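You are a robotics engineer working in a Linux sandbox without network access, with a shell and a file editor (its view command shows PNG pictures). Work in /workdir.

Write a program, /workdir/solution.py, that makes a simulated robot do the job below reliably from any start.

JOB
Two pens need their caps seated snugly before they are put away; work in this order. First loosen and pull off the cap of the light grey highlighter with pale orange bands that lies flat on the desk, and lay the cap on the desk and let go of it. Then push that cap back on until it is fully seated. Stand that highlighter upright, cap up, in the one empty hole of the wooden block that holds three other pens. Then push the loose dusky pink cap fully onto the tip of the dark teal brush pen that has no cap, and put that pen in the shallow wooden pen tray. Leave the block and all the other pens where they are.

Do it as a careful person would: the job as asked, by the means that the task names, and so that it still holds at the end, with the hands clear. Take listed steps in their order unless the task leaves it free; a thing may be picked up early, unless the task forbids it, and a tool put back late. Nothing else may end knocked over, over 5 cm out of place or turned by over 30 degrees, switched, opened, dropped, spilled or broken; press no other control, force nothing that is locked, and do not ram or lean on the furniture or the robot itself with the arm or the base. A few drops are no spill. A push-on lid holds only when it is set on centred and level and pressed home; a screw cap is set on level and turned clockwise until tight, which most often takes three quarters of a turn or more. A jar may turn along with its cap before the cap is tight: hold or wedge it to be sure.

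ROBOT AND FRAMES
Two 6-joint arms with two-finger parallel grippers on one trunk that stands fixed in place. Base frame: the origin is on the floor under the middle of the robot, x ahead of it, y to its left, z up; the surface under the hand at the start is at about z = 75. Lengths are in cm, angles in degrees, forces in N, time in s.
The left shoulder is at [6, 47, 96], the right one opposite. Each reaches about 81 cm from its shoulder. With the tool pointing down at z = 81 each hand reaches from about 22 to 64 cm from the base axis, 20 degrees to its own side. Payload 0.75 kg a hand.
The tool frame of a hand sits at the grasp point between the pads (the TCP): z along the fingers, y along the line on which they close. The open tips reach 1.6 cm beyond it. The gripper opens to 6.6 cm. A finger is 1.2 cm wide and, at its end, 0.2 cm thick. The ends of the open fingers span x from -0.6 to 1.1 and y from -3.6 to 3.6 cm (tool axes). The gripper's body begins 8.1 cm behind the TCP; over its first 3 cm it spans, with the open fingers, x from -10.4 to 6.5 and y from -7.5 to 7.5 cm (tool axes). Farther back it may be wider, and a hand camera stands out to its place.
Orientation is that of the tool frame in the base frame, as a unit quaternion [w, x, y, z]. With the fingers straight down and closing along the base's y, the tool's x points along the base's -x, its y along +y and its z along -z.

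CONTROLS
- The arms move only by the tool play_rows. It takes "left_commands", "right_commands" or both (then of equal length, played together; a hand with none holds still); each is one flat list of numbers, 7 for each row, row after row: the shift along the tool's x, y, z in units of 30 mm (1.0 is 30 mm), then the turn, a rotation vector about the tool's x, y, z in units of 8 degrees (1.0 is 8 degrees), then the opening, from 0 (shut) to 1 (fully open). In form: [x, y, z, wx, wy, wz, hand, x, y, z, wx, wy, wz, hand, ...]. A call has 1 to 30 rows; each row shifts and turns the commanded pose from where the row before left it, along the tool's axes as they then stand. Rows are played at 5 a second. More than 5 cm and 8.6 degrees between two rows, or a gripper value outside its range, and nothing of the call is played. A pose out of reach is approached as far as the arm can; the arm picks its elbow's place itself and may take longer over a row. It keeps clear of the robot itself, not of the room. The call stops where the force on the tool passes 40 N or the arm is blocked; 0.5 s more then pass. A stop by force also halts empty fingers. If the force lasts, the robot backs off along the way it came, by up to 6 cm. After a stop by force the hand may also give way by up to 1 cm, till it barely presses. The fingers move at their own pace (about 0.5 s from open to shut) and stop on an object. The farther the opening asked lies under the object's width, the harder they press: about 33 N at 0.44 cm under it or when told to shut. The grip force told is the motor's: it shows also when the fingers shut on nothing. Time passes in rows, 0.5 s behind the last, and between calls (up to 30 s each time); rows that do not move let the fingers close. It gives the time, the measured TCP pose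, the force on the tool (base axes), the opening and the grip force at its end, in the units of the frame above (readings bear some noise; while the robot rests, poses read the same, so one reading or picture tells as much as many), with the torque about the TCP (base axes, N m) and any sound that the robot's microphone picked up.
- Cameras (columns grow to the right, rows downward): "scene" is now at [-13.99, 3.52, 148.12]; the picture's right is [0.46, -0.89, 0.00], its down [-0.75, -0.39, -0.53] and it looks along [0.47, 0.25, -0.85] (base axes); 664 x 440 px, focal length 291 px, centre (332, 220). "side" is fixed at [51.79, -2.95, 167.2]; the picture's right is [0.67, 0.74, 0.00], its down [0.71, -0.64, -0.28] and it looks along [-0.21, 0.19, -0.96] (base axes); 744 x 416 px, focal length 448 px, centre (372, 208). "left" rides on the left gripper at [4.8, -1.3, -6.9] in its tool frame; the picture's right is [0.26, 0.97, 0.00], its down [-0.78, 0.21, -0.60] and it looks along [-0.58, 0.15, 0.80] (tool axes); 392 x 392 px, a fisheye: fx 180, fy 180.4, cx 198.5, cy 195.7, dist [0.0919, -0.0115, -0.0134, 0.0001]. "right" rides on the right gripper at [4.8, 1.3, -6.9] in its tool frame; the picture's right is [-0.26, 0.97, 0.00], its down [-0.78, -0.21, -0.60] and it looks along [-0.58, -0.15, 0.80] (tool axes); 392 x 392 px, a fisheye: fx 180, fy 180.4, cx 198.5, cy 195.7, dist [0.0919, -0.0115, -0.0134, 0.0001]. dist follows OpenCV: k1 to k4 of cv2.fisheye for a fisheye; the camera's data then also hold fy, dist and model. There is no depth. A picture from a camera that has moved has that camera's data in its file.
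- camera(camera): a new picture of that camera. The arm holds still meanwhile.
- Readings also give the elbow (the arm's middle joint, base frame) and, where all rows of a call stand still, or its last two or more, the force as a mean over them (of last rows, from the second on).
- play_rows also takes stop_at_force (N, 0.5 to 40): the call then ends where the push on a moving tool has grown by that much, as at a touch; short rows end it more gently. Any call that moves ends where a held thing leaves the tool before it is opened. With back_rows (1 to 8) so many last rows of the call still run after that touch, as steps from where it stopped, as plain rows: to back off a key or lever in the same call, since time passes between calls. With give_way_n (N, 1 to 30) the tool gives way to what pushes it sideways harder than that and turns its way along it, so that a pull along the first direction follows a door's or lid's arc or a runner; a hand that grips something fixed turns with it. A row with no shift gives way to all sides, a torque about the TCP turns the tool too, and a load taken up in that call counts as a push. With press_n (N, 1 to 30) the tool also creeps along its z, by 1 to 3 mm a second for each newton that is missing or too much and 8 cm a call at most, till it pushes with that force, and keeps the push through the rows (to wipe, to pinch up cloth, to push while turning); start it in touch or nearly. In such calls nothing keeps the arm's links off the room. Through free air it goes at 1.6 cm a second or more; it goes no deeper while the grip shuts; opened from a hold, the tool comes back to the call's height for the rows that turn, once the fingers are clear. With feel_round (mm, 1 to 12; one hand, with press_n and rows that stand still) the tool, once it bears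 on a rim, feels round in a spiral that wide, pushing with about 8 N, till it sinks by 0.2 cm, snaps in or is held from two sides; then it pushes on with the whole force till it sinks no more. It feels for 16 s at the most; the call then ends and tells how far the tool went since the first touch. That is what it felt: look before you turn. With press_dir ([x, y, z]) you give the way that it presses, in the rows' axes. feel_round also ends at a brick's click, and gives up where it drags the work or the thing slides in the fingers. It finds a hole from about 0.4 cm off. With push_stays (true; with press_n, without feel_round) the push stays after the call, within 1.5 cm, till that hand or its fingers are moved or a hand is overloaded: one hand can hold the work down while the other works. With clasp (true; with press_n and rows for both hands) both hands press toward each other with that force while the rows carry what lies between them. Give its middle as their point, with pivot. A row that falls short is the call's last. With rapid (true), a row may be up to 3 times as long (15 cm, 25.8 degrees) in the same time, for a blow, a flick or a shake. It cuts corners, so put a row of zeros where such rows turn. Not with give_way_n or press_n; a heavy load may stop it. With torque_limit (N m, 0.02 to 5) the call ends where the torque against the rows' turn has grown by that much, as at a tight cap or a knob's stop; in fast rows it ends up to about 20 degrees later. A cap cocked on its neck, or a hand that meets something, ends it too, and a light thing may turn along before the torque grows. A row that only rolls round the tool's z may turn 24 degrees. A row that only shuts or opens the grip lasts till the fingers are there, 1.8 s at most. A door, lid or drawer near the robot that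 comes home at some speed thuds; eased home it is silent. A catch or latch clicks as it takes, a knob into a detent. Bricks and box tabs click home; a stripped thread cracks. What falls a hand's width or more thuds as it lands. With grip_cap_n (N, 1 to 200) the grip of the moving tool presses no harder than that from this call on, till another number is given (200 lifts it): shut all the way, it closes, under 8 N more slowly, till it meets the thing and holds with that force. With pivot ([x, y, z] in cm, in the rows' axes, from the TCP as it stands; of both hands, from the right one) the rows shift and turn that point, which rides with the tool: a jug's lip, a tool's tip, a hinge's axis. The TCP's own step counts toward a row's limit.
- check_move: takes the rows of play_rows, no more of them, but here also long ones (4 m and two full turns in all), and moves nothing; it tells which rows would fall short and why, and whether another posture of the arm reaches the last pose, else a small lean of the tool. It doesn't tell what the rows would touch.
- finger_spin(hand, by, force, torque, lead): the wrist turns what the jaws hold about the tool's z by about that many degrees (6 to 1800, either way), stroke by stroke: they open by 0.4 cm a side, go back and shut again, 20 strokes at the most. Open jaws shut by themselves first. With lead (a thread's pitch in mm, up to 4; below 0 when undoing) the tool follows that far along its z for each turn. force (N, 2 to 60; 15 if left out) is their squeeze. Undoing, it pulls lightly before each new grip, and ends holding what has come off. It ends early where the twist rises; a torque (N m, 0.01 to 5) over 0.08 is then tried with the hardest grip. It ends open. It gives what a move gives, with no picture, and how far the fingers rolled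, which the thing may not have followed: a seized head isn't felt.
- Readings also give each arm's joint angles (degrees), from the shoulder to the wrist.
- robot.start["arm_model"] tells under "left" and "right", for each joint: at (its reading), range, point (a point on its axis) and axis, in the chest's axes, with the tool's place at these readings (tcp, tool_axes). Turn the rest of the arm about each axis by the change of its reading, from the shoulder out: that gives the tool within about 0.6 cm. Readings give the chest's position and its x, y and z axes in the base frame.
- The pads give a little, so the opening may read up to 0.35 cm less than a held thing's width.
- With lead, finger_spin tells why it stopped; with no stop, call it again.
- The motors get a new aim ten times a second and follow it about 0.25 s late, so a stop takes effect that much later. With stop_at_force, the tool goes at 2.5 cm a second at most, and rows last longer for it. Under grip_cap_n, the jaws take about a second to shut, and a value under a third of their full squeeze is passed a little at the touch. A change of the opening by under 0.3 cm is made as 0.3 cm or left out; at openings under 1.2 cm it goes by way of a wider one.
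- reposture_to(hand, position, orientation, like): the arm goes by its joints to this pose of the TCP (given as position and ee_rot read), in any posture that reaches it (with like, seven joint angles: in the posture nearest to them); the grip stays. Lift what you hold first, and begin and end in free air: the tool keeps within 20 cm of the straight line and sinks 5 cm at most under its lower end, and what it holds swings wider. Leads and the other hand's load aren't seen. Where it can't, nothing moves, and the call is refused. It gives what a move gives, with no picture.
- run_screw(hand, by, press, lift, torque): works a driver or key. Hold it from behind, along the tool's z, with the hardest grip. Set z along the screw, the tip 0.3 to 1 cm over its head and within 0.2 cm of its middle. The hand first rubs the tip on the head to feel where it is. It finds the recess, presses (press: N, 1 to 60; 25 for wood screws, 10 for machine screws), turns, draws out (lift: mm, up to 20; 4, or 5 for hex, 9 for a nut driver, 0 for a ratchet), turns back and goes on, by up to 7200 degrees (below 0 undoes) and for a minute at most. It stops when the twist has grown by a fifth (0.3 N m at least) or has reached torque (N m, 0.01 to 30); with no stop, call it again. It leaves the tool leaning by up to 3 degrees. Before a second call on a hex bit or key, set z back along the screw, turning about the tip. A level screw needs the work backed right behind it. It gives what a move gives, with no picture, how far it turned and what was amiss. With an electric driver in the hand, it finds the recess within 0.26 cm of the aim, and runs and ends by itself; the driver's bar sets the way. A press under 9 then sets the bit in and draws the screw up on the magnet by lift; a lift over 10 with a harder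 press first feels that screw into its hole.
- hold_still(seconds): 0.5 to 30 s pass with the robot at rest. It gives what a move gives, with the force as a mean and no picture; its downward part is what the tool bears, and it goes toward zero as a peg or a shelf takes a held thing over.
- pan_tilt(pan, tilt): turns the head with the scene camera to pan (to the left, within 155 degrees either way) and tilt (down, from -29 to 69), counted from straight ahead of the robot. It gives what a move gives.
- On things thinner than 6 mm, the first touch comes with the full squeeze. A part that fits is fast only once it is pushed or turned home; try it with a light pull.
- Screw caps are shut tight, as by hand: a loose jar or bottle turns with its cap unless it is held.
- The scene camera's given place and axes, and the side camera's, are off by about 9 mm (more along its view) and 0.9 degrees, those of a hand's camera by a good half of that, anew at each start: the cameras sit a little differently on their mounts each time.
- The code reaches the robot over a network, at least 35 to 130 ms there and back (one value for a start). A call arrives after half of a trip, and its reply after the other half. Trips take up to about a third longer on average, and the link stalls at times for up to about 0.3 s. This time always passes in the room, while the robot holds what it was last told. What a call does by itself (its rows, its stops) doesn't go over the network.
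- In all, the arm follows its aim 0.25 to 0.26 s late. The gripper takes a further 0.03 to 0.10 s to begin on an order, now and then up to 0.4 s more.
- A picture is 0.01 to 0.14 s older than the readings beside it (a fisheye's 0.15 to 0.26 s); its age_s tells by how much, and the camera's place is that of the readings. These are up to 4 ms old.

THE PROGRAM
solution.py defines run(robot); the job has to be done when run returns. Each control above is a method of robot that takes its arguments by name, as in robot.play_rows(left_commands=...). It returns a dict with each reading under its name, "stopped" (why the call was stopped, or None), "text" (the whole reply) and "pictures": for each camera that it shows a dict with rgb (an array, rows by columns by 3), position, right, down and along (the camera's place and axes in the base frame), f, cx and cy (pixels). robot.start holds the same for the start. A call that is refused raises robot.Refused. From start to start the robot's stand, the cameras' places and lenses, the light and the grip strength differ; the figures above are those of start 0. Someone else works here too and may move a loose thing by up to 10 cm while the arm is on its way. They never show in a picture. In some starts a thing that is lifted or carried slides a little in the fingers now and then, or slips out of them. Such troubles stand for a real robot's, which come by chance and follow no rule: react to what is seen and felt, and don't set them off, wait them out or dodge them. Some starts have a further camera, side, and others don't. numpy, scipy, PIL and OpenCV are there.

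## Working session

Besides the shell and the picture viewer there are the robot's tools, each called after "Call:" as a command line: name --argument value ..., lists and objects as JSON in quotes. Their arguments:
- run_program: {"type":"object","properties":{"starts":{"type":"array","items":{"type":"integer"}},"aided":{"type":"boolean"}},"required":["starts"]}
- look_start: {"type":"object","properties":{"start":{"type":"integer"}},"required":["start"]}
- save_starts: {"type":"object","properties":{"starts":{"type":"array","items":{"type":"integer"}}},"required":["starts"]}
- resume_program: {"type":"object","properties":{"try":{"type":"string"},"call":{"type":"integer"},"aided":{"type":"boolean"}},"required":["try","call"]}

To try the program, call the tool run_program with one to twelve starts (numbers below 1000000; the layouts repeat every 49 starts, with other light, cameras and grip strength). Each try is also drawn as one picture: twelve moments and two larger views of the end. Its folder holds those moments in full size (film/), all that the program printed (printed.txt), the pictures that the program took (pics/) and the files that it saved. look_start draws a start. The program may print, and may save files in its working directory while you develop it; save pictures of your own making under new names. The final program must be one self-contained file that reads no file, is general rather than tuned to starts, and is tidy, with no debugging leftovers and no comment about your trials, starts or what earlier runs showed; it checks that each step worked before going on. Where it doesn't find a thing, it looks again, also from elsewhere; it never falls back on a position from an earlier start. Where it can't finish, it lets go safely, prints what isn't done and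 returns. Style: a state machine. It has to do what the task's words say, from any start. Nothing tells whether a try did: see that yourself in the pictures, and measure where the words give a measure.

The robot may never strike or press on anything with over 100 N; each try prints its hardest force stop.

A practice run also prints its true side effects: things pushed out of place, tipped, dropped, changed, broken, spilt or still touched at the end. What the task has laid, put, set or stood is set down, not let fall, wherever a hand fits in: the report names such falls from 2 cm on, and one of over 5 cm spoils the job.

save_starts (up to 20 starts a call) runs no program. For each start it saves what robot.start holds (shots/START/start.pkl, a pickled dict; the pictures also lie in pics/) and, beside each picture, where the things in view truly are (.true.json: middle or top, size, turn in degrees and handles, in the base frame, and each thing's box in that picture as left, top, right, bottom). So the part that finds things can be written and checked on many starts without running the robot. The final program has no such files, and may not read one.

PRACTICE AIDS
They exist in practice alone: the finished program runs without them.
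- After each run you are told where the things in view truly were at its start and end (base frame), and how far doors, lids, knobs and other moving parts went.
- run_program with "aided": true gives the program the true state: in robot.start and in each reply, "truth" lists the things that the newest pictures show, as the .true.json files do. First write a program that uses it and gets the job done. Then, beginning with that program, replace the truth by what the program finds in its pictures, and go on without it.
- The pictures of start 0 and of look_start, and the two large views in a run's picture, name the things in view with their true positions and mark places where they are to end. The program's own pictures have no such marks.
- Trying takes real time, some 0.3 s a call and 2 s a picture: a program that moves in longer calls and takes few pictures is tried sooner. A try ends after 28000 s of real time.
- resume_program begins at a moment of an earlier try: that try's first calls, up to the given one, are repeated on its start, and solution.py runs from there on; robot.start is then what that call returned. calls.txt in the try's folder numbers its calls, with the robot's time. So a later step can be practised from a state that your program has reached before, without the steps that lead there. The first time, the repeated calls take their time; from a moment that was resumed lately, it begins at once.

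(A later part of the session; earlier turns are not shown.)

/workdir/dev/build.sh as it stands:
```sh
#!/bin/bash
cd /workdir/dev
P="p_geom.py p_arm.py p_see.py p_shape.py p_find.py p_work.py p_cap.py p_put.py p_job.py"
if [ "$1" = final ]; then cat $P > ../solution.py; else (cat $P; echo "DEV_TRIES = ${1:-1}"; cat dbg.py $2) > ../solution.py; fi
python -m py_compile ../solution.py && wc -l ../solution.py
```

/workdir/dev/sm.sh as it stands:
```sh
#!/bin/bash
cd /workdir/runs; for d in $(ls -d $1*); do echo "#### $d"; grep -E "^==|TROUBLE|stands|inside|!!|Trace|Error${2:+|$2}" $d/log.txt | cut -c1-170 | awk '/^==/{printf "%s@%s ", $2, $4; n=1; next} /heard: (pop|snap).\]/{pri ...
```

```bash
cd /workdir/dev; cat p_job.py dbg.py
```

```text
# ---------------------------------------------------------------- the job

class Job:
    """The state machine. Each state does one step, checks it and names the next state.

    prepare, survey, uncap, lay_cap, recap, stand, clear, survey, cap_brush, put_in_tray, clear, inspect, clear.
    After any trouble: recover, clear, survey, and on with the first step that is not done.
    """

    STEPS = {"uncap": "pull the cap off the highlighter", "lay_cap": "lay that cap on the desk",
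             "recap": "push that cap back on", "stand": "stand the highlighter in the block",
             "cap_brush": "push the pink cap onto the brush pen", "put_in_tray": "put the brush pen in the tray",
             "inspect": "see that the highlighter still stands"}
    TRIES = 6

    def __init__(self, robot):
        self.robot, self.desk = robot, Desk()
        self.rig = Rig(robot, self.desk.boxes())
        self.hands = Hands(self.rig, self.desk)
        self.left, self.right = self.rig.arms
        self.todo, self.failures = list(self.STEPS), Counter()
        self.troubles = (Trouble, robot.Refused, np.linalg.LinAlgError)

    def run(self):
        state = "prepare"
        while state:
            try:
                state = getattr(self, state)()
            except self.troubles as trouble:
                print(f"{state}: {trouble}")
                self.failures[len(self.todo)] += 1
                state = "recover" if self.failures[len(self.todo)] < self.TRIES else "give_up"

    def done(self, step):
        self.todo.remove(step)
        return self.todo[0] if self.todo else "clear"

    def pen(self):
        """The pen that the next step is about."""
        return self.desk.marker if "stand" in self.todo else self.desk.brush

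    def views(self):
        """Views of the desk: from the head, turned this way and that, then from the hands."""
        for pan, tilt in ((5, 52), (-15, 60), (25, 60)):
            self.rig.read(self.robot.pan_tilt(pan=pan, tilt=tilt))
            picture = self.robot.camera(camera="scene")["pictures"]["scene"]
            yield View(picture, Body(camera_pose(picture)))
        for arm, y in ((self.right, -12), (self.left, 24), (self.right, 0)):
            self.rig.grip(arm, 6.6)
            self.rig.travel(arm, Pose((36, y, 101), grasp_frame(EX, -UP, 30)))
            yield Look(self.rig, arm).views[arm]
            self.rig.park(arm)

    def prepare(self):
        """Takes the hands out of the head's sight and finds how their cameras sit."""
        start = self.robot.start
        for arm in self.rig.arms:
            self.rig.grip(arm, 6.6)
            self.rig.park(arm)
            calibrate(arm, [(start["pictures"][arm.side], start[arm.side + "_gripper_width"]),
                            (self.robot.camera(camera=arm.side)["pictures"][arm.side], arm.width)])
        return "survey"

    def survey(self):
        """Finds the block, the tray and the loose things that the next step needs."""
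        desk, pen = self.desk, self.pen()
        for thing in desk.things():
            thing.pose = None
        wanted = [pen] if pen.capped or pen.in_doubt else [pen, pen.cap]
        for count, view in enumerate(self.views()):
            if count == 0:
                desk.bare = TopView(view, 0).bare()
            if not desk.find_holders(view):
                continue
            self.rig.boxes = desk.boxes(filled=pen is desk.brush)
            if all([thing.pose or desk.find(thing, view) for thing in wanted]):
                return "examine" if pen.in_doubt else self.todo[0]
        missing = [holder for holder in (desk.block, desk.tray) if not holder.known]
        missing += [thing for thing in wanted if thing.pose is None]
        raise Trouble(f"the {missing[0].name} is not to be seen")

    def examine(self):
        """Looks from close by whether a pen that left the fingers has its cap on."""
        pen = self.pen()
        self.hands.hover(pen, self.hands.any_pick(pen))
        capping = {"stand": "recap", "put_in_tray": "cap_brush"}.get(self.todo[0])
        if capping and not pen.capped:
            self.todo.insert(0, capping)
        return "clear"

    def uncap(self):
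        marker = self.desk.marker
        self.hands.take(self.right, marker)
        if marker.capped:
            capping = Capping(self.hands, marker, self.right)
            capping.clasp()
            capping.pull_off()
        return self.done("uncap")

    def lay_cap(self):
        cap = self.desk.marker.cap
        self.hands.take(self.left, cap)
        self.hands.lay(self.left, (self.left, cap.grasp))
        return self.done("lay_cap")

    def seat_cap(self, pen, arm):
        """Ends with the capped pen in an arm's hand. A cap that may be only loosely on is first taken off."""
        capping, other = Capping(self.hands, pen, arm), self.rig.other(arm)
        if not pen.capped:
            self.hands.bring_in_reach(other, pen.cap, pen.cap.grasp)
        self.hands.take(arm, pen)
        if pen.capped:
            capping.clasp()
            capping.pull_off()
        else:
            self.hands.take(other, pen.cap)
            capping.meet()
        capping.thread()
        capping.press()

    def recap(self):
        self.seat_cap(self.desk.marker, self.right)
        return self.done("recap")

    def stand(self):
        arm, standing = self.right, Standing(self.hands, self.right)
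        if arm.load:
            self.rig.park(self.left)
            self.hands.lay(arm, (arm, STANDING_GRASP))
        self.hands.take(arm, self.desk.marker, STANDING_GRASP)
        standing.watch()
        standing.insert()
        standing.let_go()
        self.done("stand")
        return "clear"

    def cap_brush(self):
        self.seat_cap(self.desk.brush, self.left)
        return self.done("cap_brush")

    def put_in_tray(self):
        self.rig.park(self.right)
        self.hands.take(self.left, self.desk.brush)
        Laying(self.hands, self.left).lay()
        self.done("put_in_tray")
        return "clear"

    def inspect(self):
        """Looks from close by whether the highlighter stands in the block."""
        standing = Standing(self.hands, self.right)
        standing.watch()
        if not standing.stands():
            self.desk.marker.last_place = None
            if "stand" not in self.todo:
                self.todo.insert(0, "stand")
            raise Trouble("the highlighter does not stand in the block")
        self.done(self.todo[0])
        return "clear"

    def clear(self):
        """Takes the empty hands away from the things and out of the head's sight."""
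        self.rig.boxes = self.desk.boxes(filled=True)
        for arm in self.rig.arms:
            self.rig.park(arm)
        if not self.todo:
            return None
        at_hole = self.todo[0] == "inspect" or self.todo[0] == "stand" and self.desk.marker_at_hole()
        return "inspect" if at_hole else "survey"

    def recover(self):
        """Parts what the hands hold from whatever it is in, and lays it on the desk."""
        rig, hands = self.rig, self.hands
        rig.read(self.robot.hold_still(seconds=0.5))
        rig.boxes = self.desk.boxes(filled=True)
        for arm in rig.arms:
            if arm.load and arm.width < 0.4:
                hands.lose(arm)
        for arm in rig.arms:
            if not arm.load:
                rig.withdraw(arm)
            elif isinstance(arm.load, Pen) and Capping(hands, arm.load, arm).joined():
                Capping(hands, arm.load, arm).draw_apart()
            elif arm.load is self.desk.marker:
                Standing(hands, arm).lift_out()
        for arm in sorted(rig.arms, key=lambda arm: bool(arm.load)):
            if arm.load:
                hands.lay(arm)
            rig.park(arm)
        return "clear"

    def give_up(self):
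        """Lets go of what is still held, on the desk, and tells what is left."""
        with suppress(*self.troubles):
            self.recover()
        for arm in self.rig.arms:
            with suppress(*self.troubles):
                if arm.load:
                    self.hands.lay_here(arm)
                self.rig.park(arm)
        print("Not done:", "; ".join(self.STEPS[step] for step in self.todo) or "take the hands away")


def run(robot):
    Job(robot).run()


import pickle, time, traceback, functools, os
np.set_printoptions(precision=2, suppress=True, linewidth=200)
LOG = open('log.txt', 'w')
def say(*a):
    print(*a, file=LOG, flush=True)
class Spy:
    def __init__(s, robot):
        s.r = robot; s.start = robot.start; s.Refused = robot.Refused; s.log = []; s.n = 0; s.last = robot.start; s.truth = {}
        s.upd(robot.start)
    def upd(s, rep):
        for t in rep.get('truth', []): s.truth[t['name']] = dict(t, call=s.n)
    def __getattr__(s, name):
        def call(**kw):
            rep = getattr(s.r, name)(**kw); s.n += 1
            if 'time' in rep: s.last = rep
            s.upd(rep)
            if rep.get('stopped') or 'heard' in rep.get('text', ''):
                say('  !!', s.n, name, rep.get('stopped'), [l for l in rep['text'].split('\n') if 'heard' in l])
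            for l in rep.get('text', '').split('\n'):
                if 'out of reach' in l: say('  !! SHORT', s.n, l.replace('out of reach, approached as far as the arm can', '')[:230])
            return rep
        return call
SPY = None
TRUE = {'highlighter': 'apricot highlighter', "highlighter's cap": 'apricot highlighter cap', 'pink cap': 'rose pen cap', 'brush pen': 'rose brush pen'}
def tru(thing):
    t = SPY.truth.get(TRUE[thing.name])
    return '' if not t or t['call'] < SPY.n - 2 else f"true {t['centre']} y{t['yaw']} t{t['tilt']}"
def fp(p): return f"{p.p} hd {np.degrees(np.arctan2(p.R[1,0],p.R[0,0])):.1f} el {np.degrees(np.arcsin(np.clip(p.R[2,0],-1,1))):.1f}"
def fhold(h):
    c = h.local(PINCH); return f"hold at {c[0]:.2f} y {c[1]:.2f} deep {c[2]:.2f} lean {np.degrees(np.arcsin(abs(h.R[2,0]))):.1f} yaw {np.degrees(np.arcsin(h.R[1,0])):.1f}"
def draw(view, sights, Z=2):
    im = cv2.resize(np.ascontiguousarray(view.rgb[..., ::-1].astype(np.uint8)), None, fx=Z, fy=Z, interpolation=cv2.INTER_CUBIC)
    for S in sights:
        if S.view is not view: continue
        px = S.outline(S.body.place())[1]
        for p, g in zip(px, np.sqrt(S.weights / S.shape.weight)):
            a = tuple(np.round(((p + .5) * Z - .5) * 16).clip(-1e5, 1e5).astype(int).tolist())
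            cv2.circle(im, a, 18, (0, int(255 * min(1, 2 * g)), int(255 * min(1, 2 - 2 * g))), -1, cv2.LINE_AA, 4)
    return im
def dump(look, tag=''):
    os.makedirs('looks', exist_ok=True)
    for arm, v in look.views.items():
        im = draw(v, look.sights); cv2.putText(im, f'{SPY.n} {arm.side} {tag}', (4, 20), 0, .7, (255, 255, 255), 2)
        cv2.imwrite(f'look_{SPY.n:03d}_{arm.side[0]}.jpg', im, [1, 88])
def wrap(cls, name, after=None, before=None):
    f = getattr(cls, name)
    @functools.wraps(f)
    def g(self, *a, **k):
        if before: before(self, *a, **k)
        r = f(self, *a, **k)
        if after: after(self, r, *a, **k)
        return r
    setattr(cls, name, g)
def _keep(look, r):
    dump(look)
    say(f'   look {SPY.n}', [round(S.view.rate(S.shape, S.body.place()), 2) for S in look.sights])
    for arm in look.hands:
        say(f'      {arm.side[0]} w {arm.width} bias', arm.bias.p, np.degrees(rotation_vector(arm.bias.R)), *((fhold(arm.load.hold), tru(arm.load)) if arm.load else ()))
wrap(Look, 'keep', _keep)
_see = Look.see
def see(self, arm, shape, body, slack, least=0.0, name=None):
    try: return _see(self, arm, shape, body, slack, least, name)
    except Trouble:
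        S = Sight(self.views[arm], shape, body); sc = S.view.climb(shape, body.place(), slack)[0]; S.measure(body.place(), 2); self.sights.append(S); dump(self, 'FAIL'); say('   see failed', SPY.n, arm.side, name, round(sc, 2)); raise
Look.see = see
wrap(Rig, 'move', lambda s, r, goals, *a, **k: say(f'   move {SPY.n}', *(f"{arm.side[0]} err {arm.hand.point(PINCH) - g.point(PINCH)} {arm.hand.gap(g)[1]:.1f}deg at {arm.hand.point(PINCH)}" for arm, g in goals.items())))
wrap(Rig, 'travel', lambda s, r, arm, g: say(f'   travel {SPY.n} {arm.side[0]} to', g.point(PINCH), 'err', arm.hand.point(PINCH) - g.point(PINCH), 'margin', round(arm.chain.margin(arm.q)), np.degrees(arm.q).round()))
wrap(Hands, 'recognise', lambda s, r, arm, t: say('  recognised', t.name, t.capped, fp(slid(t.pose, t.shape.centre[0])), tru(t)))
wrap(Hands, 'pinch', None, lambda s, t, pick: say('  pinch', t.name, pick.arm.side, round(pick.ease, 1), fhold(pick.hold), 'roll', pick.roll))
wrap(Hands, 'free_place', lambda s, r, *a, **k: say('  place', fp(r)))
wrap(Desk, 'find', lambda s, r, t, v, near=None: say('  find', t.name, r, r and fp(slid(t.pose, t.shape.centre[0])), r and round(v.rate(t.shape, t.pose), 2), tru(t)))
wrap(Desk, 'find_block', lambda s, r, v: say('  block', s.block.known and (fp(s.block.pose), s.hole, round(v.rate(s.block.shape, s.block.pose), 2))))
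wrap(Desk, 'find_tray', lambda s, r, v: say('  tray', s.tray.known and (s.lane, fp(s.tray.pose), round(v.rate(s.tray.shape, s.tray.pose), 2))))
wrap(Capping, 'plan', lambda s, r: say('  meeting', fp(r[0]), 'ups', r[0].R[:, 2], r[1].R[:, 2]))
def _obs(s, r, *a, **k):
    T = [SPY.truth.get(TRUE[t.name]) for t in (s.pen, s.cap)]
    say('  MISFIT', np.array(r), 'true gap', T[0] and T[1] and round(norm(np.subtract(T[0]['centre'], T[1]['centre'])) + s.pen.forms[False][0].centre[0] - s.cap.shape.centre[0], 2))
wrap(Capping, 'observe', _obs)
wrap(Standing, 'plan', lambda s, r, *a, **k: say('  behind', s.behind))
def _hole(s, look, arms, slack):
    say('  HOLE', s.desk.mouth(), s.arm.load and np.array(s.misfit()), tru(s.pen))
    if len(arms) == 1:
        home = s.pen_at(-HOLE_DEPTH); shows, pose = look.views[s.watcher].climb(s.pen.above_hole(HOLE_DEPTH), home, (0.3, 0.2, 0.2, 0, 2, 2))
        say('  stands', SPY.n, 'held' if s.arm.load else 'free', round(shows, 2), home.local(pose.p))
wrap(Standing, 'observe', _hole)
wrap(Laying, 'plan', lambda s, r: say('  lane', fp(r), np.array(s.leeway(r))))
wrap(Laying, 'lies_inside', lambda s, r: say('  inside', r, np.array(s.leeway(s.tray.inverse() * s.pen.pose)), tru(s.pen)))
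REC = []
_play = Rig.play
def play(self, aims):
    before = {a: (a.q.copy(), a.aim.copy(), a.band(a.q)) for a in aims}
    try: _play(self, aims)
    finally:
        for a, p in aims.items(): REC.append(dict(n=SPY.n, side=a.side, q0=before[a][0], aim0=before[a][1], band=before[a][2], aims=np.array(p), q1=a.q.copy(), load=a.load and a.load.name, path=PATHS.get(a), t=SPY.last['time']))
        PATHS.clear()
Rig.play = play
PATHS = {}
wrap(Rig, 'follow', None, lambda s, paths, free=True: PATHS.update({a: (np.array(p), free) for a, p in paths.items()}))
def snapshot(job):
    robot = job.robot; job.robot = job.rig.robot = None
    try: pickle.dump(job.__dict__, open(f'state_{SPY.n:03d}.pkl', 'wb'))
    except Exception as e: say('no snapshot', e)
    job.robot = job.rig.robot = robot
for _n in list(Job.STEPS) + ['prepare', 'survey', 'clear', 'examine', 'recover', 'give_up']:
    wrap(Job, _n, None, (lambda n: lambda s: say(f'== {n} call {SPY.n} t {SPY.last["time"]} cpu {time.process_time():.0f}'))(_n))
_init = Trouble.__init__
def _trouble(self, *a):
    _init(self, *a); say('  TROUBLE', SPY.n, *a)
Trouble.__init__ = _trouble
def run(robot):
    global SPY
    SPY = Spy(robot); job = Job(SPY); job.TRIES = int(DEV_TRIES)
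    try: job.run()
    except Exception: say(traceback.format_exc()); print(traceback.format_exc()[-600:])
    pickle.dump(REC, open('rec.pkl', 'wb'))
    say('END', SPY.n, SPY.last['time'], job.todo)
```

```bash
cd /workdir/dev; ./build.sh 3; awk 'length>120' p_*.py
```

```text
1939 ../solution.py
```

Call:
run_program --starts '[777,1037,8,10,12,13]' --aided true

```text
start 777: the program ran to its end; ended at 632 s after 315 calls; force stops 0; side effects: none; picture: runs/022_start777/film.png
truly, at the start (base frame, cm): apricot highlighter middle [54.2, -8.0, 75.6], turned -90.0 degrees; marker stand's hole top [52.0, -0.9, 75.4], turned -90.0 degrees; rose brush pen middle [54.1, 18.0, 75.5], turned -90.0 degrees; pen tray top [33.0, 21.0, 75.5], turned -90.0 degrees; mist brush pen middle [32.7, 21.3, 76.0], turned -90.0 degrees; cocoa brush pen middle [32.6, 23.4, 76.0], turned -90.0 degrees; cocoa pen cap middle [40.1, 23.4, 76.1], turned -90.0 degrees; mist pen cap middle [40.2, 21.3, 76.1], turned -90.0 degrees; sky brush pen middle [32.5, 25.4, 76.0], turned -90.0 degrees; brick brush pen middle [32.5, 19.3, 76.0], turned -90.0 degrees; sky pen cap middle [40.0, 25.4, 76.1], turned -90.0 degrees; brick pen cap middle [40.0, 19.3, 76.1], turned -90.0 degrees; pen tray middle [33.0, 21.0, 75.8], turned -90.0 degrees; plum brush pen middle [32.7, 27.5, 76.0], turned -90.0 degrees; plum pen cap middle [40.2, 27.5, 76.1], turned -90.0 degrees; coral brush pen middle [32.6, 29.5, 76.0], turned -90.0 degrees
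truly, at the end (base frame, cm): apricot highlighter middle [51.9, -1.3, 81.6], turned -71.0 degrees; marker stand's hole top [51.9, -1.2, 75.4], turned -91.0 degrees; rose brush pen middle [33.7, 13.6, 76.0], turned -109.0 degrees; pen tray top [33.0, 21.0, 75.5], turned -90.0 degrees; moss brush pen middle [32.5, 31.6, 76.0], turned -90.0 degrees; coral brush pen middle [32.6, 29.5, 76.0], turned -90.0 degrees; moss pen cap middle [40.0, 31.6, 76.1], turned -90.0 degrees; plum brush pen middle [32.7, 27.5, 76.0], turned -90.0 degrees; coral pen cap middle [40.1, 29.5, 76.1], turned -90.0 degrees; sky brush pen middle [32.5, 25.4, 76.0], turned -90.0 degrees; plum pen cap middle [40.2, 27.5, 76.1], turned -90.0 degrees; cocoa brush pen middle [32.6, 23.4, 76.0], turned -90.0 degrees; sky pen cap middle [40.0, 25.4, 76.1], turned -90.0 degrees; eraser middle [25.0, -23.0, 75.6], turned -90.0 degrees; mist brush pen middle [32.7, 21.3, 76.0], turned -90.0 degrees; cocoa pen cap middle [40.1, 23.4, 76.1], turned -90.0 degrees
truly, parts that move: print key slides from 0 (shut) to 2 (open) mm: -0 at the start, -0 to -0 on the way, -0 at the end; label printer's power key slides from 0 (shut) to 2 (open) mm: -0 at the start, -0 to -0 on the way, -0 at the end; cassette flap turns from 0 (shut) to 110 (open) degrees: -0 at the start, -0 to -0 on the way, -0 at the end

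start 1037: the program ran to its end; ended at 906 s after 416 calls; force stops 0; side effects: none; picture: runs/022_start1037/film.png
truly, at the start (base frame, cm): apricot highlighter middle [54.2, -8.0, 75.6], turned -90.0 degrees; marker stand's hole top [52.0, -0.9, 75.4], turned -90.0 degrees; rose brush pen middle [54.0, 18.0, 75.5], turned -90.0 degrees; pen tray top [33.0, 21.0, 75.5], turned -90.0 degrees; plum pen cap middle [40.2, 27.5, 76.1], turned -90.0 degrees; sky pen cap middle [40.0, 25.4, 76.1], turned -90.0 degrees; coral pen cap middle [40.1, 29.5, 76.1], turned -90.0 degrees; cocoa pen cap middle [40.1, 23.4, 76.1], turned -90.0 degrees; moss pen cap middle [40.0, 31.6, 76.1], turned -90.0 degrees; mist pen cap middle [40.2, 21.3, 76.1], turned -90.0 degrees; plum brush pen middle [32.7, 27.5, 76.0], turned -90.0 degrees; sky brush pen middle [32.5, 25.4, 76.0], turned -90.0 degrees; brick pen cap middle [40.0, 19.3, 76.1], turned -90.0 degrees; coral brush pen middle [32.6, 29.5, 76.0], turned -90.0 degrees; cocoa brush pen middle [32.6, 23.4, 76.0], turned -90.0 degrees; moss brush pen middle [32.5, 31.6, 76.0], turned -90.0 degrees
truly, at the end (base frame, cm): apricot highlighter middle [51.8, -1.0, 81.6], turned 41.0 degrees; marker stand's hole top [51.9, -0.9, 75.4], turned -91.0 degrees; rose brush pen middle [33.5, 13.9, 76.1], turned -69.0 degrees; pen tray top [33.0, 21.0, 75.5], turned -90.0 degrees; moss brush pen middle [32.5, 31.6, 76.0], turned -90.0 degrees; coral brush pen middle [32.6, 29.5, 76.0], turned -90.0 degrees; moss pen cap middle [40.0, 31.6, 76.1], turned -90.0 degrees; plum brush pen middle [32.7, 27.5, 76.0], turned -90.0 degrees; coral pen cap middle [40.1, 29.5, 76.1], turned -90.0 degrees; sky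 brush pen middle [32.5, 25.4, 76.0], turned -90.0 degrees; plum pen cap middle [40.2, 27.5, 76.1], turned -90.0 degrees; cocoa brush pen middle [32.6, 23.4, 76.0], turned -90.0 degrees; sky pen cap middle [40.0, 25.4, 76.1], turned -90.0 degrees; eraser middle [25.0, -23.0, 75.6], turned -90.0 degrees; mist brush pen middle [32.7, 21.3, 76.0], turned -90.0 degrees; cocoa pen cap middle [40.1, 23.4, 76.1], turned -90.0 degrees
truly, parts that move: print key slides from 0 (shut) to 2 (open) mm: -0 at the start, -0 to -0 on the way, -0 at the end; label printer's power key slides from 0 (shut) to 2 (open) mm: -0 at the start, -0 to -0 on the way, -0 at the end; cassette flap turns from 0 (shut) to 110 (open) degrees: -0 at the start, -0 to -0 on the way, -0 at the end
cap_brush: the pink cap slipped out of the fingers
cap_brush: the right arm cannot reach that far

start 8: the program ran to its end; ended at 672 s after 320 calls; force stops 0; side effects: none; picture: runs/022_start8/film.png
truly, at the start (base frame, cm): apricot highlighter middle [54.2, -8.0, 75.6], turned -90.0 degrees; marker stand's hole top [52.0, -0.9, 75.4], turned -90.0 degrees; rose brush pen middle [54.0, 18.0, 75.5], turned -90.0 degrees; pen tray top [33.0, 21.0, 75.5], turned -90.0 degrees; black fineliner cap middle [51.9, 6.9, 87.2], turned 0.0 degrees; brick pen cap middle [40.0, 19.3, 76.1], turned -90.0 degrees; mist pen cap middle [40.2, 21.3, 76.1], turned -90.0 degrees; cocoa pen cap middle [40.1, 23.4, 76.1], turned -90.0 degrees; brick brush pen middle [32.5, 19.3, 76.0], turned -90.0 degrees; mist brush pen middle [32.7, 21.3, 76.0], turned -90.0 degrees; sky pen cap middle [40.0, 25.4, 76.1], turned -90.0 degrees; blush highlighter cap middle [51.9, 1.7, 87.2],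 turned 0.0 degrees; sepia fineliner cap middle [51.9, 4.3, 87.2], turned 0.0 degrees; pen tray middle [33.0, 21.0, 75.8], turned -90.0 degrees; cocoa brush pen middle [32.6, 23.4, 76.0], turned -90.0 degrees; plum pen cap middle [40.2, 27.5, 76.1], turned -90.0 degrees
truly, at the end (base frame, cm): apricot highlighter middle [52.0, -1.2, 81.6], turned -44.0 degrees; marker stand's hole top [51.9, -1.1, 75.4], turned -90.0 degrees; rose brush pen middle [33.7, 13.3, 76.1], turned -110.0 degrees; pen tray top [33.0, 21.0, 75.5], turned -90.0 degrees; moss brush pen middle [32.5, 31.6, 76.0], turned -90.0 degrees; coral brush pen middle [32.6, 29.5, 76.0], turned -90.0 degrees; moss pen cap middle [40.0, 31.6, 76.1], turned -90.0 degrees; plum brush pen middle [32.7, 27.5, 76.0], turned -90.0 degrees; coral pen cap middle [40.1, 29.5, 76.1], turned -90.0 degrees; sky brush pen middle [32.5, 25.4, 76.0], turned -90.0 degrees; plum pen cap middle [40.2, 27.5, 76.1], turned -90.0 degrees; cocoa brush pen middle [32.6, 23.4, 76.0], turned -90.0 degrees; sky pen cap middle [40.0, 25.4, 76.1], turned -90.0 degrees; eraser middle [25.0, -23.0, 75.6], turned -90.0 degrees; mist brush pen middle [32.7, 21.3, 76.0], turned -90.0 degrees; cocoa pen cap middle [40.1, 23.4, 76.1], turned -90.0 degrees
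truly, parts that move: print key slides from 0 (shut) to 2 (open) mm: -0 at the start, -0 to -0 on the way, -0 at the end; label printer's power key slides from 0 (shut) to 2 (open) mm: -0 at the start, -0 to -0 on the way, -0 at the end; cassette flap turns from 0 (shut) to 110 (open) degrees: -0 at the start, -0 to -0 on the way, -0 at the end

start 10: the program ran to its end; ended at 819 s after 385 calls; force stops 0; side effects: none; picture: runs/022_start10/film.png
truly, at the start (base frame, cm): apricot highlighter middle [54.2, -13.0, 75.6], turned -90.0 degrees; marker stand's hole top [52.0, -5.9, 75.4], turned -90.0 degrees; rose brush pen middle [54.0, 13.0, 75.5], turned -90.0 degrees; pen tray top [33.0, 16.0, 75.5], turned -90.0 degrees; cocoa pen cap middle [40.1, 18.4, 76.1], turned -90.0 degrees; mist pen cap middle [40.2, 16.3, 76.1], turned -90.0 degrees; sky pen cap middle [40.0, 20.4, 76.1], turned -90.0 degrees; brick pen cap middle [40.0, 14.3, 76.1], turned -90.0 degrees; plum pen cap middle [40.2, 22.5, 76.1], turned -90.0 degrees; cocoa brush pen middle [32.6, 18.4, 76.0], turned -90.0 degrees; mist brush pen middle [32.7, 16.3, 76.0], turned -90.0 degrees; sky brush pen middle [32.5, 20.4, 76.0], turned -90.0 degrees; brick brush pen middle [32.5, 14.3, 76.0], turned -90.0 degrees; plum brush pen middle [32.7, 22.5, 76.0], turned -90.0 degrees; coral pen cap middle [40.1, 24.5, 76.1], turned -90.0 degrees; pen tray middle [33.0, 16.0, 75.8], turned -90.0 degrees
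truly, at the end (base frame, cm): apricot highlighter middle [52.2, -5.8, 81.6], turned -9.0 degrees; marker stand's hole top [52.1, -5.8, 75.4], turned -89.0 degrees; rose brush pen middle [32.7, 8.0, 76.0], turned 108.0 degrees; pen tray top [33.0, 16.0, 75.5], turned -90.0 degrees; eraser middle [25.0, -28.0, 75.6], turned -90.0 degrees; moss brush pen middle [32.5, 26.6, 76.0], turned -90.0 degrees; coral brush pen middle [32.6, 24.5, 76.0], turned -90.0 degrees; moss pen cap middle [40.0, 26.6, 76.1], turned -90.0 degrees; plum brush pen middle [32.7, 22.5, 76.0], turned -90.0 degrees; coral pen cap middle [40.1, 24.5, 76.1], turned -90.0 degrees; sky brush pen middle [32.5, 20.4, 76.0], turned -90.0 degrees; plum pen cap middle [40.2, 22.5, 76.1], turned -90.0 degrees; cocoa brush pen middle [32.6, 18.4, 76.0], turned -90.0 degrees; sky pen cap middle [40.0, 20.4, 76.1], turned -90.0 degrees; bookmark ribbon middle [51.9, 36.1, 75.1], its own corners [[55.2, 36.6, 75.6], [55.0, 37.4, 75.6], [48.6, 35.6, 75.0], [48.9, 34.8, 75.0]], 100% lying open; mist brush pen middle [32.7, 16.3, 76.0], turned -90.0 degrees
truly, parts that move: print key slides from 0 (shut) to 2 (open) mm: -0 at the start, -0 to -0 on the way, -0 at the end; label printer's power key slides from 0 (shut) to 2 (open) mm: -0 at the start, -0 to -0 on the way, -0 at the end; cassette flap turns from 0 (shut) to 110 (open) degrees: -0 at the start, -0 to -0 on the way, -0 at the end
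cap_brush: the pink cap does not show where it should be

start 12: the program ran to its end; ended at 781 s after 388 calls; force stops 0; side effects: none; picture: runs/022_start12/film.png
truly, at the start (base frame, cm): apricot highlighter middle [54.2, -3.0, 75.6], turned -90.0 degrees; marker stand's hole top [52.0, 4.1, 75.4], turned -90.0 degrees; rose brush pen middle [54.1, 23.0, 75.5], turned -90.0 degrees; pen tray top [33.0, 26.0, 75.5], turned -90.0 degrees; plum pen cap middle [40.2, 32.5, 76.1], turned -90.0 degrees; sky pen cap middle [40.0, 30.4, 76.1], turned -90.0 degrees; coral pen cap middle [40.1, 34.5, 76.1], turned -90.0 degrees; cocoa pen cap middle [40.1, 28.4, 76.1], turned -90.0 degrees; black fineliner cap middle [51.9, 11.9, 87.2], turned 0.0 degrees; moss pen cap middle [40.0, 36.6, 76.1], turned -90.0 degrees; mist pen cap middle [40.2, 26.3, 76.1], turned -90.0 degrees; plum brush pen middle [32.7, 32.5, 76.0], turned -90.0 degrees; sky brush pen middle [32.5, 30.4, 76.0], turned -90.0 degrees; coral brush pen middle [32.6, 34.5, 76.0], turned -90.0 degrees; brick pen cap middle [40.0, 24.3, 76.1], turned -90.0 degrees; blush highlighter cap middle [51.9, 6.7, 87.2], turned 0.0 degrees
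truly, at the end (base frame, cm): apricot highlighter middle [52.2, 4.4, 81.6], turned -11.0 degrees; marker stand's hole top [52.1, 4.3, 75.4], turned -90.0 degrees; rose brush pen middle [33.6, 18.7, 76.1], turned -109.0 degrees; pen tray top [33.0, 26.0, 75.5], turned -90.0 degrees; moss brush pen middle [32.5, 36.6, 76.0], turned -90.0 degrees; coral brush pen middle [32.6, 34.5, 76.0], turned -90.0 degrees; plum brush pen middle [32.7, 32.5, 76.0], turned -90.0 degrees; sky brush pen middle [32.5, 30.4, 76.0], turned -90.0 degrees; moss pen cap middle [40.0, 36.6, 76.1], turned -90.0 degrees; coral pen cap middle [40.1, 34.5, 76.1], turned -90.0 degrees; cocoa brush pen middle [32.6, 28.4, 76.0], turned -90.0 degrees; plum pen cap middle [40.2, 32.5, 76.1], turned -90.0 degrees; sky pen cap middle [40.0, 30.4, 76.1], turned -90.0 degrees; mist brush pen middle [32.7, 26.3, 76.0], turned -90.0 degrees; cocoa pen cap middle [40.1, 28.4, 76.1], turned -90.0 degrees; pen tray middle [33.0, 26.0, 75.8], turned -90.0 degrees
truly, parts that move: print key slides from 0 (shut) to 2 (open) mm: -0 at the start, -0 to -0 on the way, -0 at the end; label printer's power key slides from 0 (shut) to 2 (open) mm: -0 at the start, -0 to -0 on the way, -0 at the end; cassette flap turns from 0 (shut) to 110 (open) degrees: -0 at the start, -0 to -0 on the way, -0 at the end
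cap_brush: the brush pen does not show where it should be

start 13: the program ran to its end; ended at 805 s after 392 calls; force stops 0; side effects: none; picture: runs/022_start13/film.png
truly, at the start (base frame, cm): apricot highlighter middle [54.2, -13.0, 75.6], turned -90.0 degrees; marker stand's hole top [52.0, -5.9, 75.4], turned -90.0 degrees; rose brush pen middle [54.0, 13.0, 75.5], turned -90.0 degrees; pen tray top [33.0, 16.0, 75.5], turned -90.0 degrees; black fineliner cap middle [51.9, 1.9, 87.2], turned 0.0 degrees; brick pen cap middle [40.0, 14.3, 76.1], turned -90.0 degrees; sepia fineliner cap middle [51.9, -0.7, 87.2], turned 0.0 degrees; mist pen cap middle [40.2, 16.3, 76.1], turned -90.0 degrees; cocoa pen cap middle [40.1, 18.4, 76.1], turned -90.0 degrees; sky pen cap middle [40.0, 20.4, 76.1], turned -90.0 degrees; brick brush pen middle [32.5, 14.3, 76.0], turned -90.0 degrees; mist brush pen middle [32.7, 16.3, 76.0], turned -90.0 degrees; pen tray middle [33.0, 16.0, 75.8], turned -90.0 degrees; cocoa brush pen middle [32.6, 18.4, 76.0], turned -90.0 degrees; blush highlighter cap middle [51.9, -3.3, 87.2], turned 0.0 degrees; plum pen cap middle [40.2, 22.5, 76.1], turned -90.0 degrees
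truly, at the end (base frame, cm): apricot highlighter middle [52.0, -6.0, 81.6], turned -21.0 degrees; marker stand's hole top [52.0, -5.9, 75.4], turned -90.0 degrees; rose brush pen middle [33.8, 8.8, 76.1], turned -110.0 degrees; pen tray top [33.0, 16.0, 75.5], turned -90.0 degrees; moss brush pen middle [32.5, 26.6, 76.0], turned -90.0 degrees; eraser middle [25.0, -28.0, 75.6], turned -90.0 degrees; coral brush pen middle [32.6, 24.5, 76.0], turned -90.0 degrees; moss pen cap middle [40.0, 26.6, 76.1], turned -90.0 degrees; plum brush pen middle [32.7, 22.5, 76.0], turned -90.0 degrees; coral pen cap middle [40.1, 24.5, 76.1], turned -90.0 degrees; sky brush pen middle [32.5, 20.4, 76.0], turned -90.0 degrees; plum pen cap middle [40.2, 22.5, 76.1], turned -90.0 degrees; cocoa brush pen middle [32.6, 18.4, 76.0], turned -90.0 degrees; bookmark ribbon middle [51.9, 36.1, 75.1], its own corners [[55.2, 36.6, 75.6], [55.0, 37.4, 75.6], [48.6, 35.6, 75.0], [48.9, 34.8, 75.0]], 100% lying open; sky pen cap middle [40.0, 20.4, 76.1], turned -90.0 degrees; mist brush pen middle [32.7, 16.3, 76.0], turned -90.0 degrees
truly, parts that move: print key slides from 0 (shut) to 2 (open) mm: -0 at the start, -0 to -0 on the way, -0 at the end; label printer's power key slides from 0 (shut) to 2 (open) mm: -0 at the start, -0 to -0 on the way, -0 at the end; cassette flap turns from 0 (shut) to 110 (open) degrees: -0 at the start, -0 to -0 on the way, -0 at the end
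cap_brush: the pink cap does not show where it should be
```

```bash
cd /workdir/dev; ./sm.sh 022 | grep -v "cannot reach that far" | cut -c1-260
```

```text
#### 022_start10
prepare@0 survey@4 uncap@6 pop' lay_cap@57 recap@76 snap stand@128 
  stands 165 held 0.02 [ 0.24  0.08 -0.08]
  stands 189 free 0.65 [0.24 0.01 0.01]
clear@189 survey@192 cap_brush@194 
  TROUBLE 237 the pink cap does not show where it should be
recover@237 clear@273 survey@273 cap_brush@275 snap put_in_tray@355 
  inside True [0.61 0.6 ] true [32.7, 8.0, 76.0] y108.0 t90
clear@376 inspect@378 
  stands 382 free 0.6 [ 0.06 -0.02  0.01]
  stands 383 free 0.59 [ 0.07 -0.04 -0.01]
clear@383 
#### 022_start1037
prepare@0 survey@4 uncap@6 pop' lay_cap@59 recap@73 snap stand@126 
  stands 165 held 0.04 [-0.15 -0.03  0.06]
  stands 186 free 0.64 [-0.01 -0.02  0.07]
clear@186 survey@189 cap_brush@191 
  !! 236 play_rows stopped in row 8 (right hand): the held thing left the tool; the commanded pose is now the measured one []
  TROUBLE 236 the pink cap slipped out of the fingers
recover@236 clear@258 survey@258 cap_brush@260 
recover@283 clear@303 survey@303 cap_brush@305 snap put_in_tray@387 
  inside True [0.87 0.68] true [33.5, 13.9, 76.1] y-69.0 t90
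clear@408 inspect@409 
  stands 413 free 0.64 [0.12 0.02 0.1 ]
  stands 414 free 0.61 [ 0.17 -0.09  0.01]
clear@414 
#### 022_start12
prepare@0 survey@5 uncap@7 pop' lay_cap@60 recap@73 snap stand@123 
  stands 161 held 0.04 [-0.19  0.12  0.05]
  stands 193 free 0.63 [ 0.06  0.08 -0.01]
clear@193 survey@197 cap_brush@199 
  TROUBLE 244 the brush pen does not show where it should be
recover@244 clear@279 survey@279 cap_brush@281 snap put_in_tray@358 
  inside True [0.79 1.14] true [33.6, 18.7, 76.1] y-109.0 t90
clear@380 inspect@381 
  stands 385 free 0.63 [0.09 0.1  0.01]
  stands 386 free 0.63 [ 0.08  0.09 -0.01]
clear@386 
#### 022_start13
prepare@0 survey@4 uncap@6 pop' lay_cap@58 recap@76 snap stand@130 
  stands 171 held 0.1 [ 0.1  -0.22 -0.04]
  stands 196 free 0.69 [-0.01 -0.07  0.03]
clear@196 survey@199 cap_brush@201 
  TROUBLE 254 the pink cap does not show where it should be
recover@254 clear@289 survey@289 cap_brush@291 snap put_in_tray@362 
  inside True [0.66 0.91] true [33.8, 8.8, 76.1] y-110.0 t90
clear@384 inspect@385 
  stands 389 free 0.68 [ 0.09 -0.07  0.02]
  stands 390 free 0.67 [ 0.07 -0.07  0.02]
clear@390 
#### 022_start777
prepare@0 survey@4 uncap@6 pop' lay_cap@57 recap@74 snap stand@132 
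  stands 170 held 0.03 [-0.09 -0.02  0.03]
  stands 207 free 0.65 [ 0.12 -0.   -0.01]
clear@207 survey@210 cap_brush@212 snap put_in_tray@287 
  inside True [0.7 1. ] true [33.7, 13.6, 76.0] y-109.0 t90
clear@307 inspect@308 
  stands 312 free 0.64 [ 0.1  -0.03  0.  ]
  stands 313 free 0.64 [ 0.1  -0.02 -0.01]
clear@313 
#### 022_start8
prepare@0 survey@4 uncap@6 pop' lay_cap@56 recap@73 snap stand@140 
  stands 180 held 0.08 [ 0.43  0.23 -0.2 ]
  stands 204 free 0.61 [ 0.12 -0.01  0.01]
clear@204 survey@207 cap_brush@209 snap put_in_tray@290 
  inside True [0.73 0.73] true [33.7, 13.3, 76.1] y-110.0 t90
clear@312 inspect@313 
  stands 317 free 0.66 [ 0.14 -0.    0.02]
  stands 318 free 0.64 [ 0.12 -0.04 -0.01]
clear@318 
```

```bash
cd /workdir/runs; for s in 10 13; do echo "#### $s"; awk '/^== cap_brush/{n++} n==1' 022_start$s/log.txt | awk '/^== recover/{exit} {print}' | grep -v "cannot reach" | cut -c1-200 | tail -48; done
```

```text
#### 10
== cap_brush call 194 t 412.0 cpu 25
   travel 197 l to [52.27 14.34 83.11] err [0.25 0.16 0.8 ] margin 18 [27. 52. 50. 21. 79. 21.]
   look 198 [0.91]
      l w 5.5 bias [-0.43 -0.79 -0.4 ] [ 1.87 -2.19 -0.61]
  recognised brush pen False [54.38 12.7  75.5 ] hd 178.6 el 0.0 true [54.0, 13.0, 75.5] y-90.0 t90
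  pinch brush pen left 6.0 hold at -2.20 y 0.00 deep -0.00 lean 10.0 yaw 0.0 roll 18
   move 201 l err [-0.22  0.05 -0.02] 0.3deg at [51.29 13.89 78.81]
   look 202 [0.87]
      l w 4.51 bias [-0.43 -0.61 -0.34] [ 1.66 -2.52 -0.61]
   move 204 l err [ 0.02  0.   -0.05] 0.4deg at [51.52 13.14 76.68]
   look 205 [0.85]
      l w 2.81 bias [-0.43 -0.58 -0.34] [ 1.65 -2.22 -0.68]
   move 207 l err [ 0.17 -0.06  0.36] 0.3deg at [51.66 12.98 76.81]
   move 208 l err [ 0.3  -0.24  0.91] 0.7deg at [51.79 12.46 76.31]
   move 211 l err [ 0.06 -0.03  0.21] 0.3deg at [51.82 12.59 80.84]
   look 212 [0.77]
      l w 0.85 bias [-0.43 -0.58 -0.34] [ 1.65 -2.22 -0.68] hold at -2.37 y -0.06 deep 0.21 lean 7.0 yaw -0.7 true [54.1, 12.6, 80.2] y-90.0 t90
   travel 215 r to [35.41 -4.46 83.64] err [ 0.   -0.24  0.34] margin 36 [ 66.  32.  90. -34.  51. -94.]
   look 216 [0.9]
      r w 5.47 bias [ 0.14  0.26 -0.08] [-0.58 -0.29 -0.09]
  recognised pink cap False [35.67 -4.06 75.64] hd 179.7 el -0.0 true [35.6, -3.0, 75.6] y-90.0 t91
  pinch pink cap right 20.0 hold at 2.80 y 0.00 deep -0.00 lean 28.0 yaw 0.0 roll 0
   move 218 r err [0.19 0.03 0.16] 0.5deg at [35.46 -4.03 79.3 ]
   look 219 [0.89]
      r w 4.46 bias [ 0.04  0.35 -0.15] [-0.75 -1.21  0.02]
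   move 221 r err [0.03 0.03 0.17] 0.2deg at [35.32 -4.02 77.11]
   look 222 [0.8]
      r w 2.76 bias [-0.14  0.33  0.19] [-1.05 -1.71  0.59]
   move 223 r err [ 0.02 -0.07  0.08] 0.3deg at [35.31 -4.14 76.72]
   move 224 r err [0.04 0.   0.19] 0.2deg at [35.33 -4.06 75.73]
   move 227 r err [-0.01 -0.19 -0.34] 0.6deg at [35.21 -4.6  79.66]
   look 228 [0.7]
      r w 1.17 bias [-0.14  0.33  0.19] [-1.05 -1.71  0.59] hold at 3.10 y -0.04 deep 0.08 lean 26.5 yaw -0.6 true [35.7, -3.6, 79.8] y-90.0 t91
  meeting [ 30. -14.  84.] hd -110.0 el 0.0 ups [-0.47  0.17  0.87] [ 0.81 -0.3   0.5 ]
   travel 229 r to [ 35.26 -26.25  84.92] err [-0.12  0.37 -0.4 ] margin 15 [ 49.   5. 134. -46.  30. -94.]
   travel 231 l to [ 30.66 -11.72  84.15] err [ 0.25 -0.04 -0.21] margin 21 [ 73.  49.  59. -26.  51. 153.]
   travel 235 r to [ 26.71 -23.18  84.07] err [-0.24  0.07 -0.11] margin 42 [ 16.  28. 123.  57.  78. 102.]
  TROUBLE 237 the pink cap does not show where it should be
   see failed 237 right pink cap 0.21
#### 13
   travel 204 l to [51.39 15.   83.38] err [ 0.15 -0.16  0.92] margin 18 [30. 52. 47. 14. 84. 28.]
   look 205 [0.91]
      l w 5.51 bias [-0.07 -0.01 -0.14] [-0.05 -2.32  0.45]
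  recognised brush pen False [54.19 13.66 75.49] hd -178.8 el 0.1 true [54.0, 13.0, 75.5] y-90.0 t90
  pinch brush pen left 9.8 hold at -2.20 y 0.00 deep -0.00 lean 10.0 yaw 0.0 roll 10
   move 208 l err [ 0.13 -0.19  0.18] 0.4deg at [51.41 14.02 79.12]
   look 209 [0.89]
      l w 4.49 bias [0.06 0.1  0.12] [-0.19 -3.28  0.55]
   move 211 l err [ 0.08 -0.15  0.07] 0.2deg at [51.39 13.66 76.85]
   look 212 [0.89]
      l w 2.79 bias [0.08 0.19 0.2 ] [-0.24 -3.53  0.63]
   move 214 l err [ 0.03 -0.14  0.15] 0.2deg at [51.35 13.61 76.63]
   move 215 l err [ 0.11 -0.2   0.52] 0.4deg at [51.43 13.36 75.91]
   move 218 l err [-0.11 -0.02 -0.21] 0.3deg at [51.33 13.46 80.07]
   look 219 [0.75]
      l w 0.88 bias [0.08 0.19 0.2 ] [-0.24 -3.53  0.63] hold at -2.26 y -0.02 deep 0.15 lean 9.1 yaw -0.5 true [53.9, 12.8, 79.8] y-90.0 t90
   travel 222 r to [35.04 -2.39 83.64] err [-0.01 -0.16  0.59] margin 36 [ 67.  34.  86. -32.  51. -99.]
   look 223 [0.91]
      r w 5.47 bias [-0.29 -0.8  -0.18] [ 2.62 -1.1  -1.09]
  recognised pink cap False [36.16 -3.4  75.64] hd -178.9 el -0.0 true [35.6, -3.0, 75.6] y-90.0 t91
  pinch pink cap right 19.7 hold at 2.80 y 0.00 deep -0.00 lean 28.0 yaw 0.0 roll 0
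   move 226 r err [-0.07 -0.12 -0.07] 0.6deg at [35.69 -3.52 79.07]
   look 227 [0.9]
      r w 4.45 bias [-0.38 -0.66 -0.32] [ 2.46 -1.6  -1.08]
   move 229 r err [ 0.06  0.07 -0.05] 0.3deg at [35.84 -3.31 76.89]
   look 230 [0.78]
      r w 2.75 bias [-0.51 -0.64 -0.28] [ 2.26 -2.11 -0.75]
   move 232 r err [-0.09 -0.07 -0.08] 0.4deg at [35.7  -3.47 76.56]
   move 233 r err [0.01 0.12 0.28] 0.4deg at [35.8  -3.28 75.82]
   move 236 r err [-0.09  0.06  0.15] 0.3deg at [35.76 -3.65 80.45]
   look 237 [0.6]
      r w 1.16 bias [-0.51 -0.64 -0.28] [ 2.26 -2.11 -0.75] hold at 2.70 y -0.00 deep 0.09 lean 26.4 yaw 0.0 true [35.6, -3.3, 80.3] y-89.0 t91
  meeting [ 30. -14.  84.] hd -110.0 el 0.0 ups [-0.47  0.17  0.87] [ 0.81 -0.3   0.5 ]
   travel 238 r to [ 36.38 -26.35  85.52] err [-0.11  0.13 -0.24] margin 17 [ 47.   5. 132. -46.  32. -96.]
   travel 240 l to [ 30.68 -11.85  84.12] err [ 0.16  0.25 -0.13] margin 23 [ 73.  47.  63. -25.  47. 152.]
   travel 244 r to [ 26.88 -22.82  84.05] err [-0.12 -0.01 -0.03] margin 41 [ 16.  29. 122.  56.  78. 104.]
   look 246 [0.75, 0.24, 0.18]
      l w 0.88 bias [ 0.86  0.23 -0.59] [-0.1   1.62  0.18] hold at -2.25 y -0.01 deep 0.16 lean 9.1 yaw -0.2 true [30.7, -10.3, 84.2] y-24.0 t90
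      r w 1.16 bias [0.79 0.72 0.1 ] [-0.59  0.79  0.81] hold at 2.67 y -0.01 deep 0.09 lean 26.4 yaw -0.0 true [26.7, -22.4, 83.2] y-22.0 t88
  MISFIT [5.42 1.73 1.13 0.  ] true gap 5.28
   move 249 r err [ 0.01 -0.06 -0.02] 0.4deg at [ 26.67 -21.07  84.59]
   look 251 [0.76, 0.22, 0.28, 0.47]
      l w 0.88 bias [ 0.94  0.14 -0.54] [-0.2   1.89  1.07] hold at -2.25 y -0.01 deep 0.19 lean 9.2 yaw -0.2 true [30.7, -10.3, 84.2] y-24.0 t90
      r w 1.16 bias [0.83 0.67 0.22] [-0.42 -0.33  0.5 ] hold at 2.68 y -0.02 deep 0.08 lean 27.0 yaw 0.0 true [25.8, -21.1, 84.2] y-22.0 t89
  MISFIT [4.44 0.15 2.73 1.  ] true gap 4.36
   move 252 r err [ 0.01 -0.03 -0.  ] 0.5deg at [ 26.58 -21.12  84.58]
  TROUBLE 254 the pink cap does not show where it should be
   see failed 254 right pink cap 0.24
```

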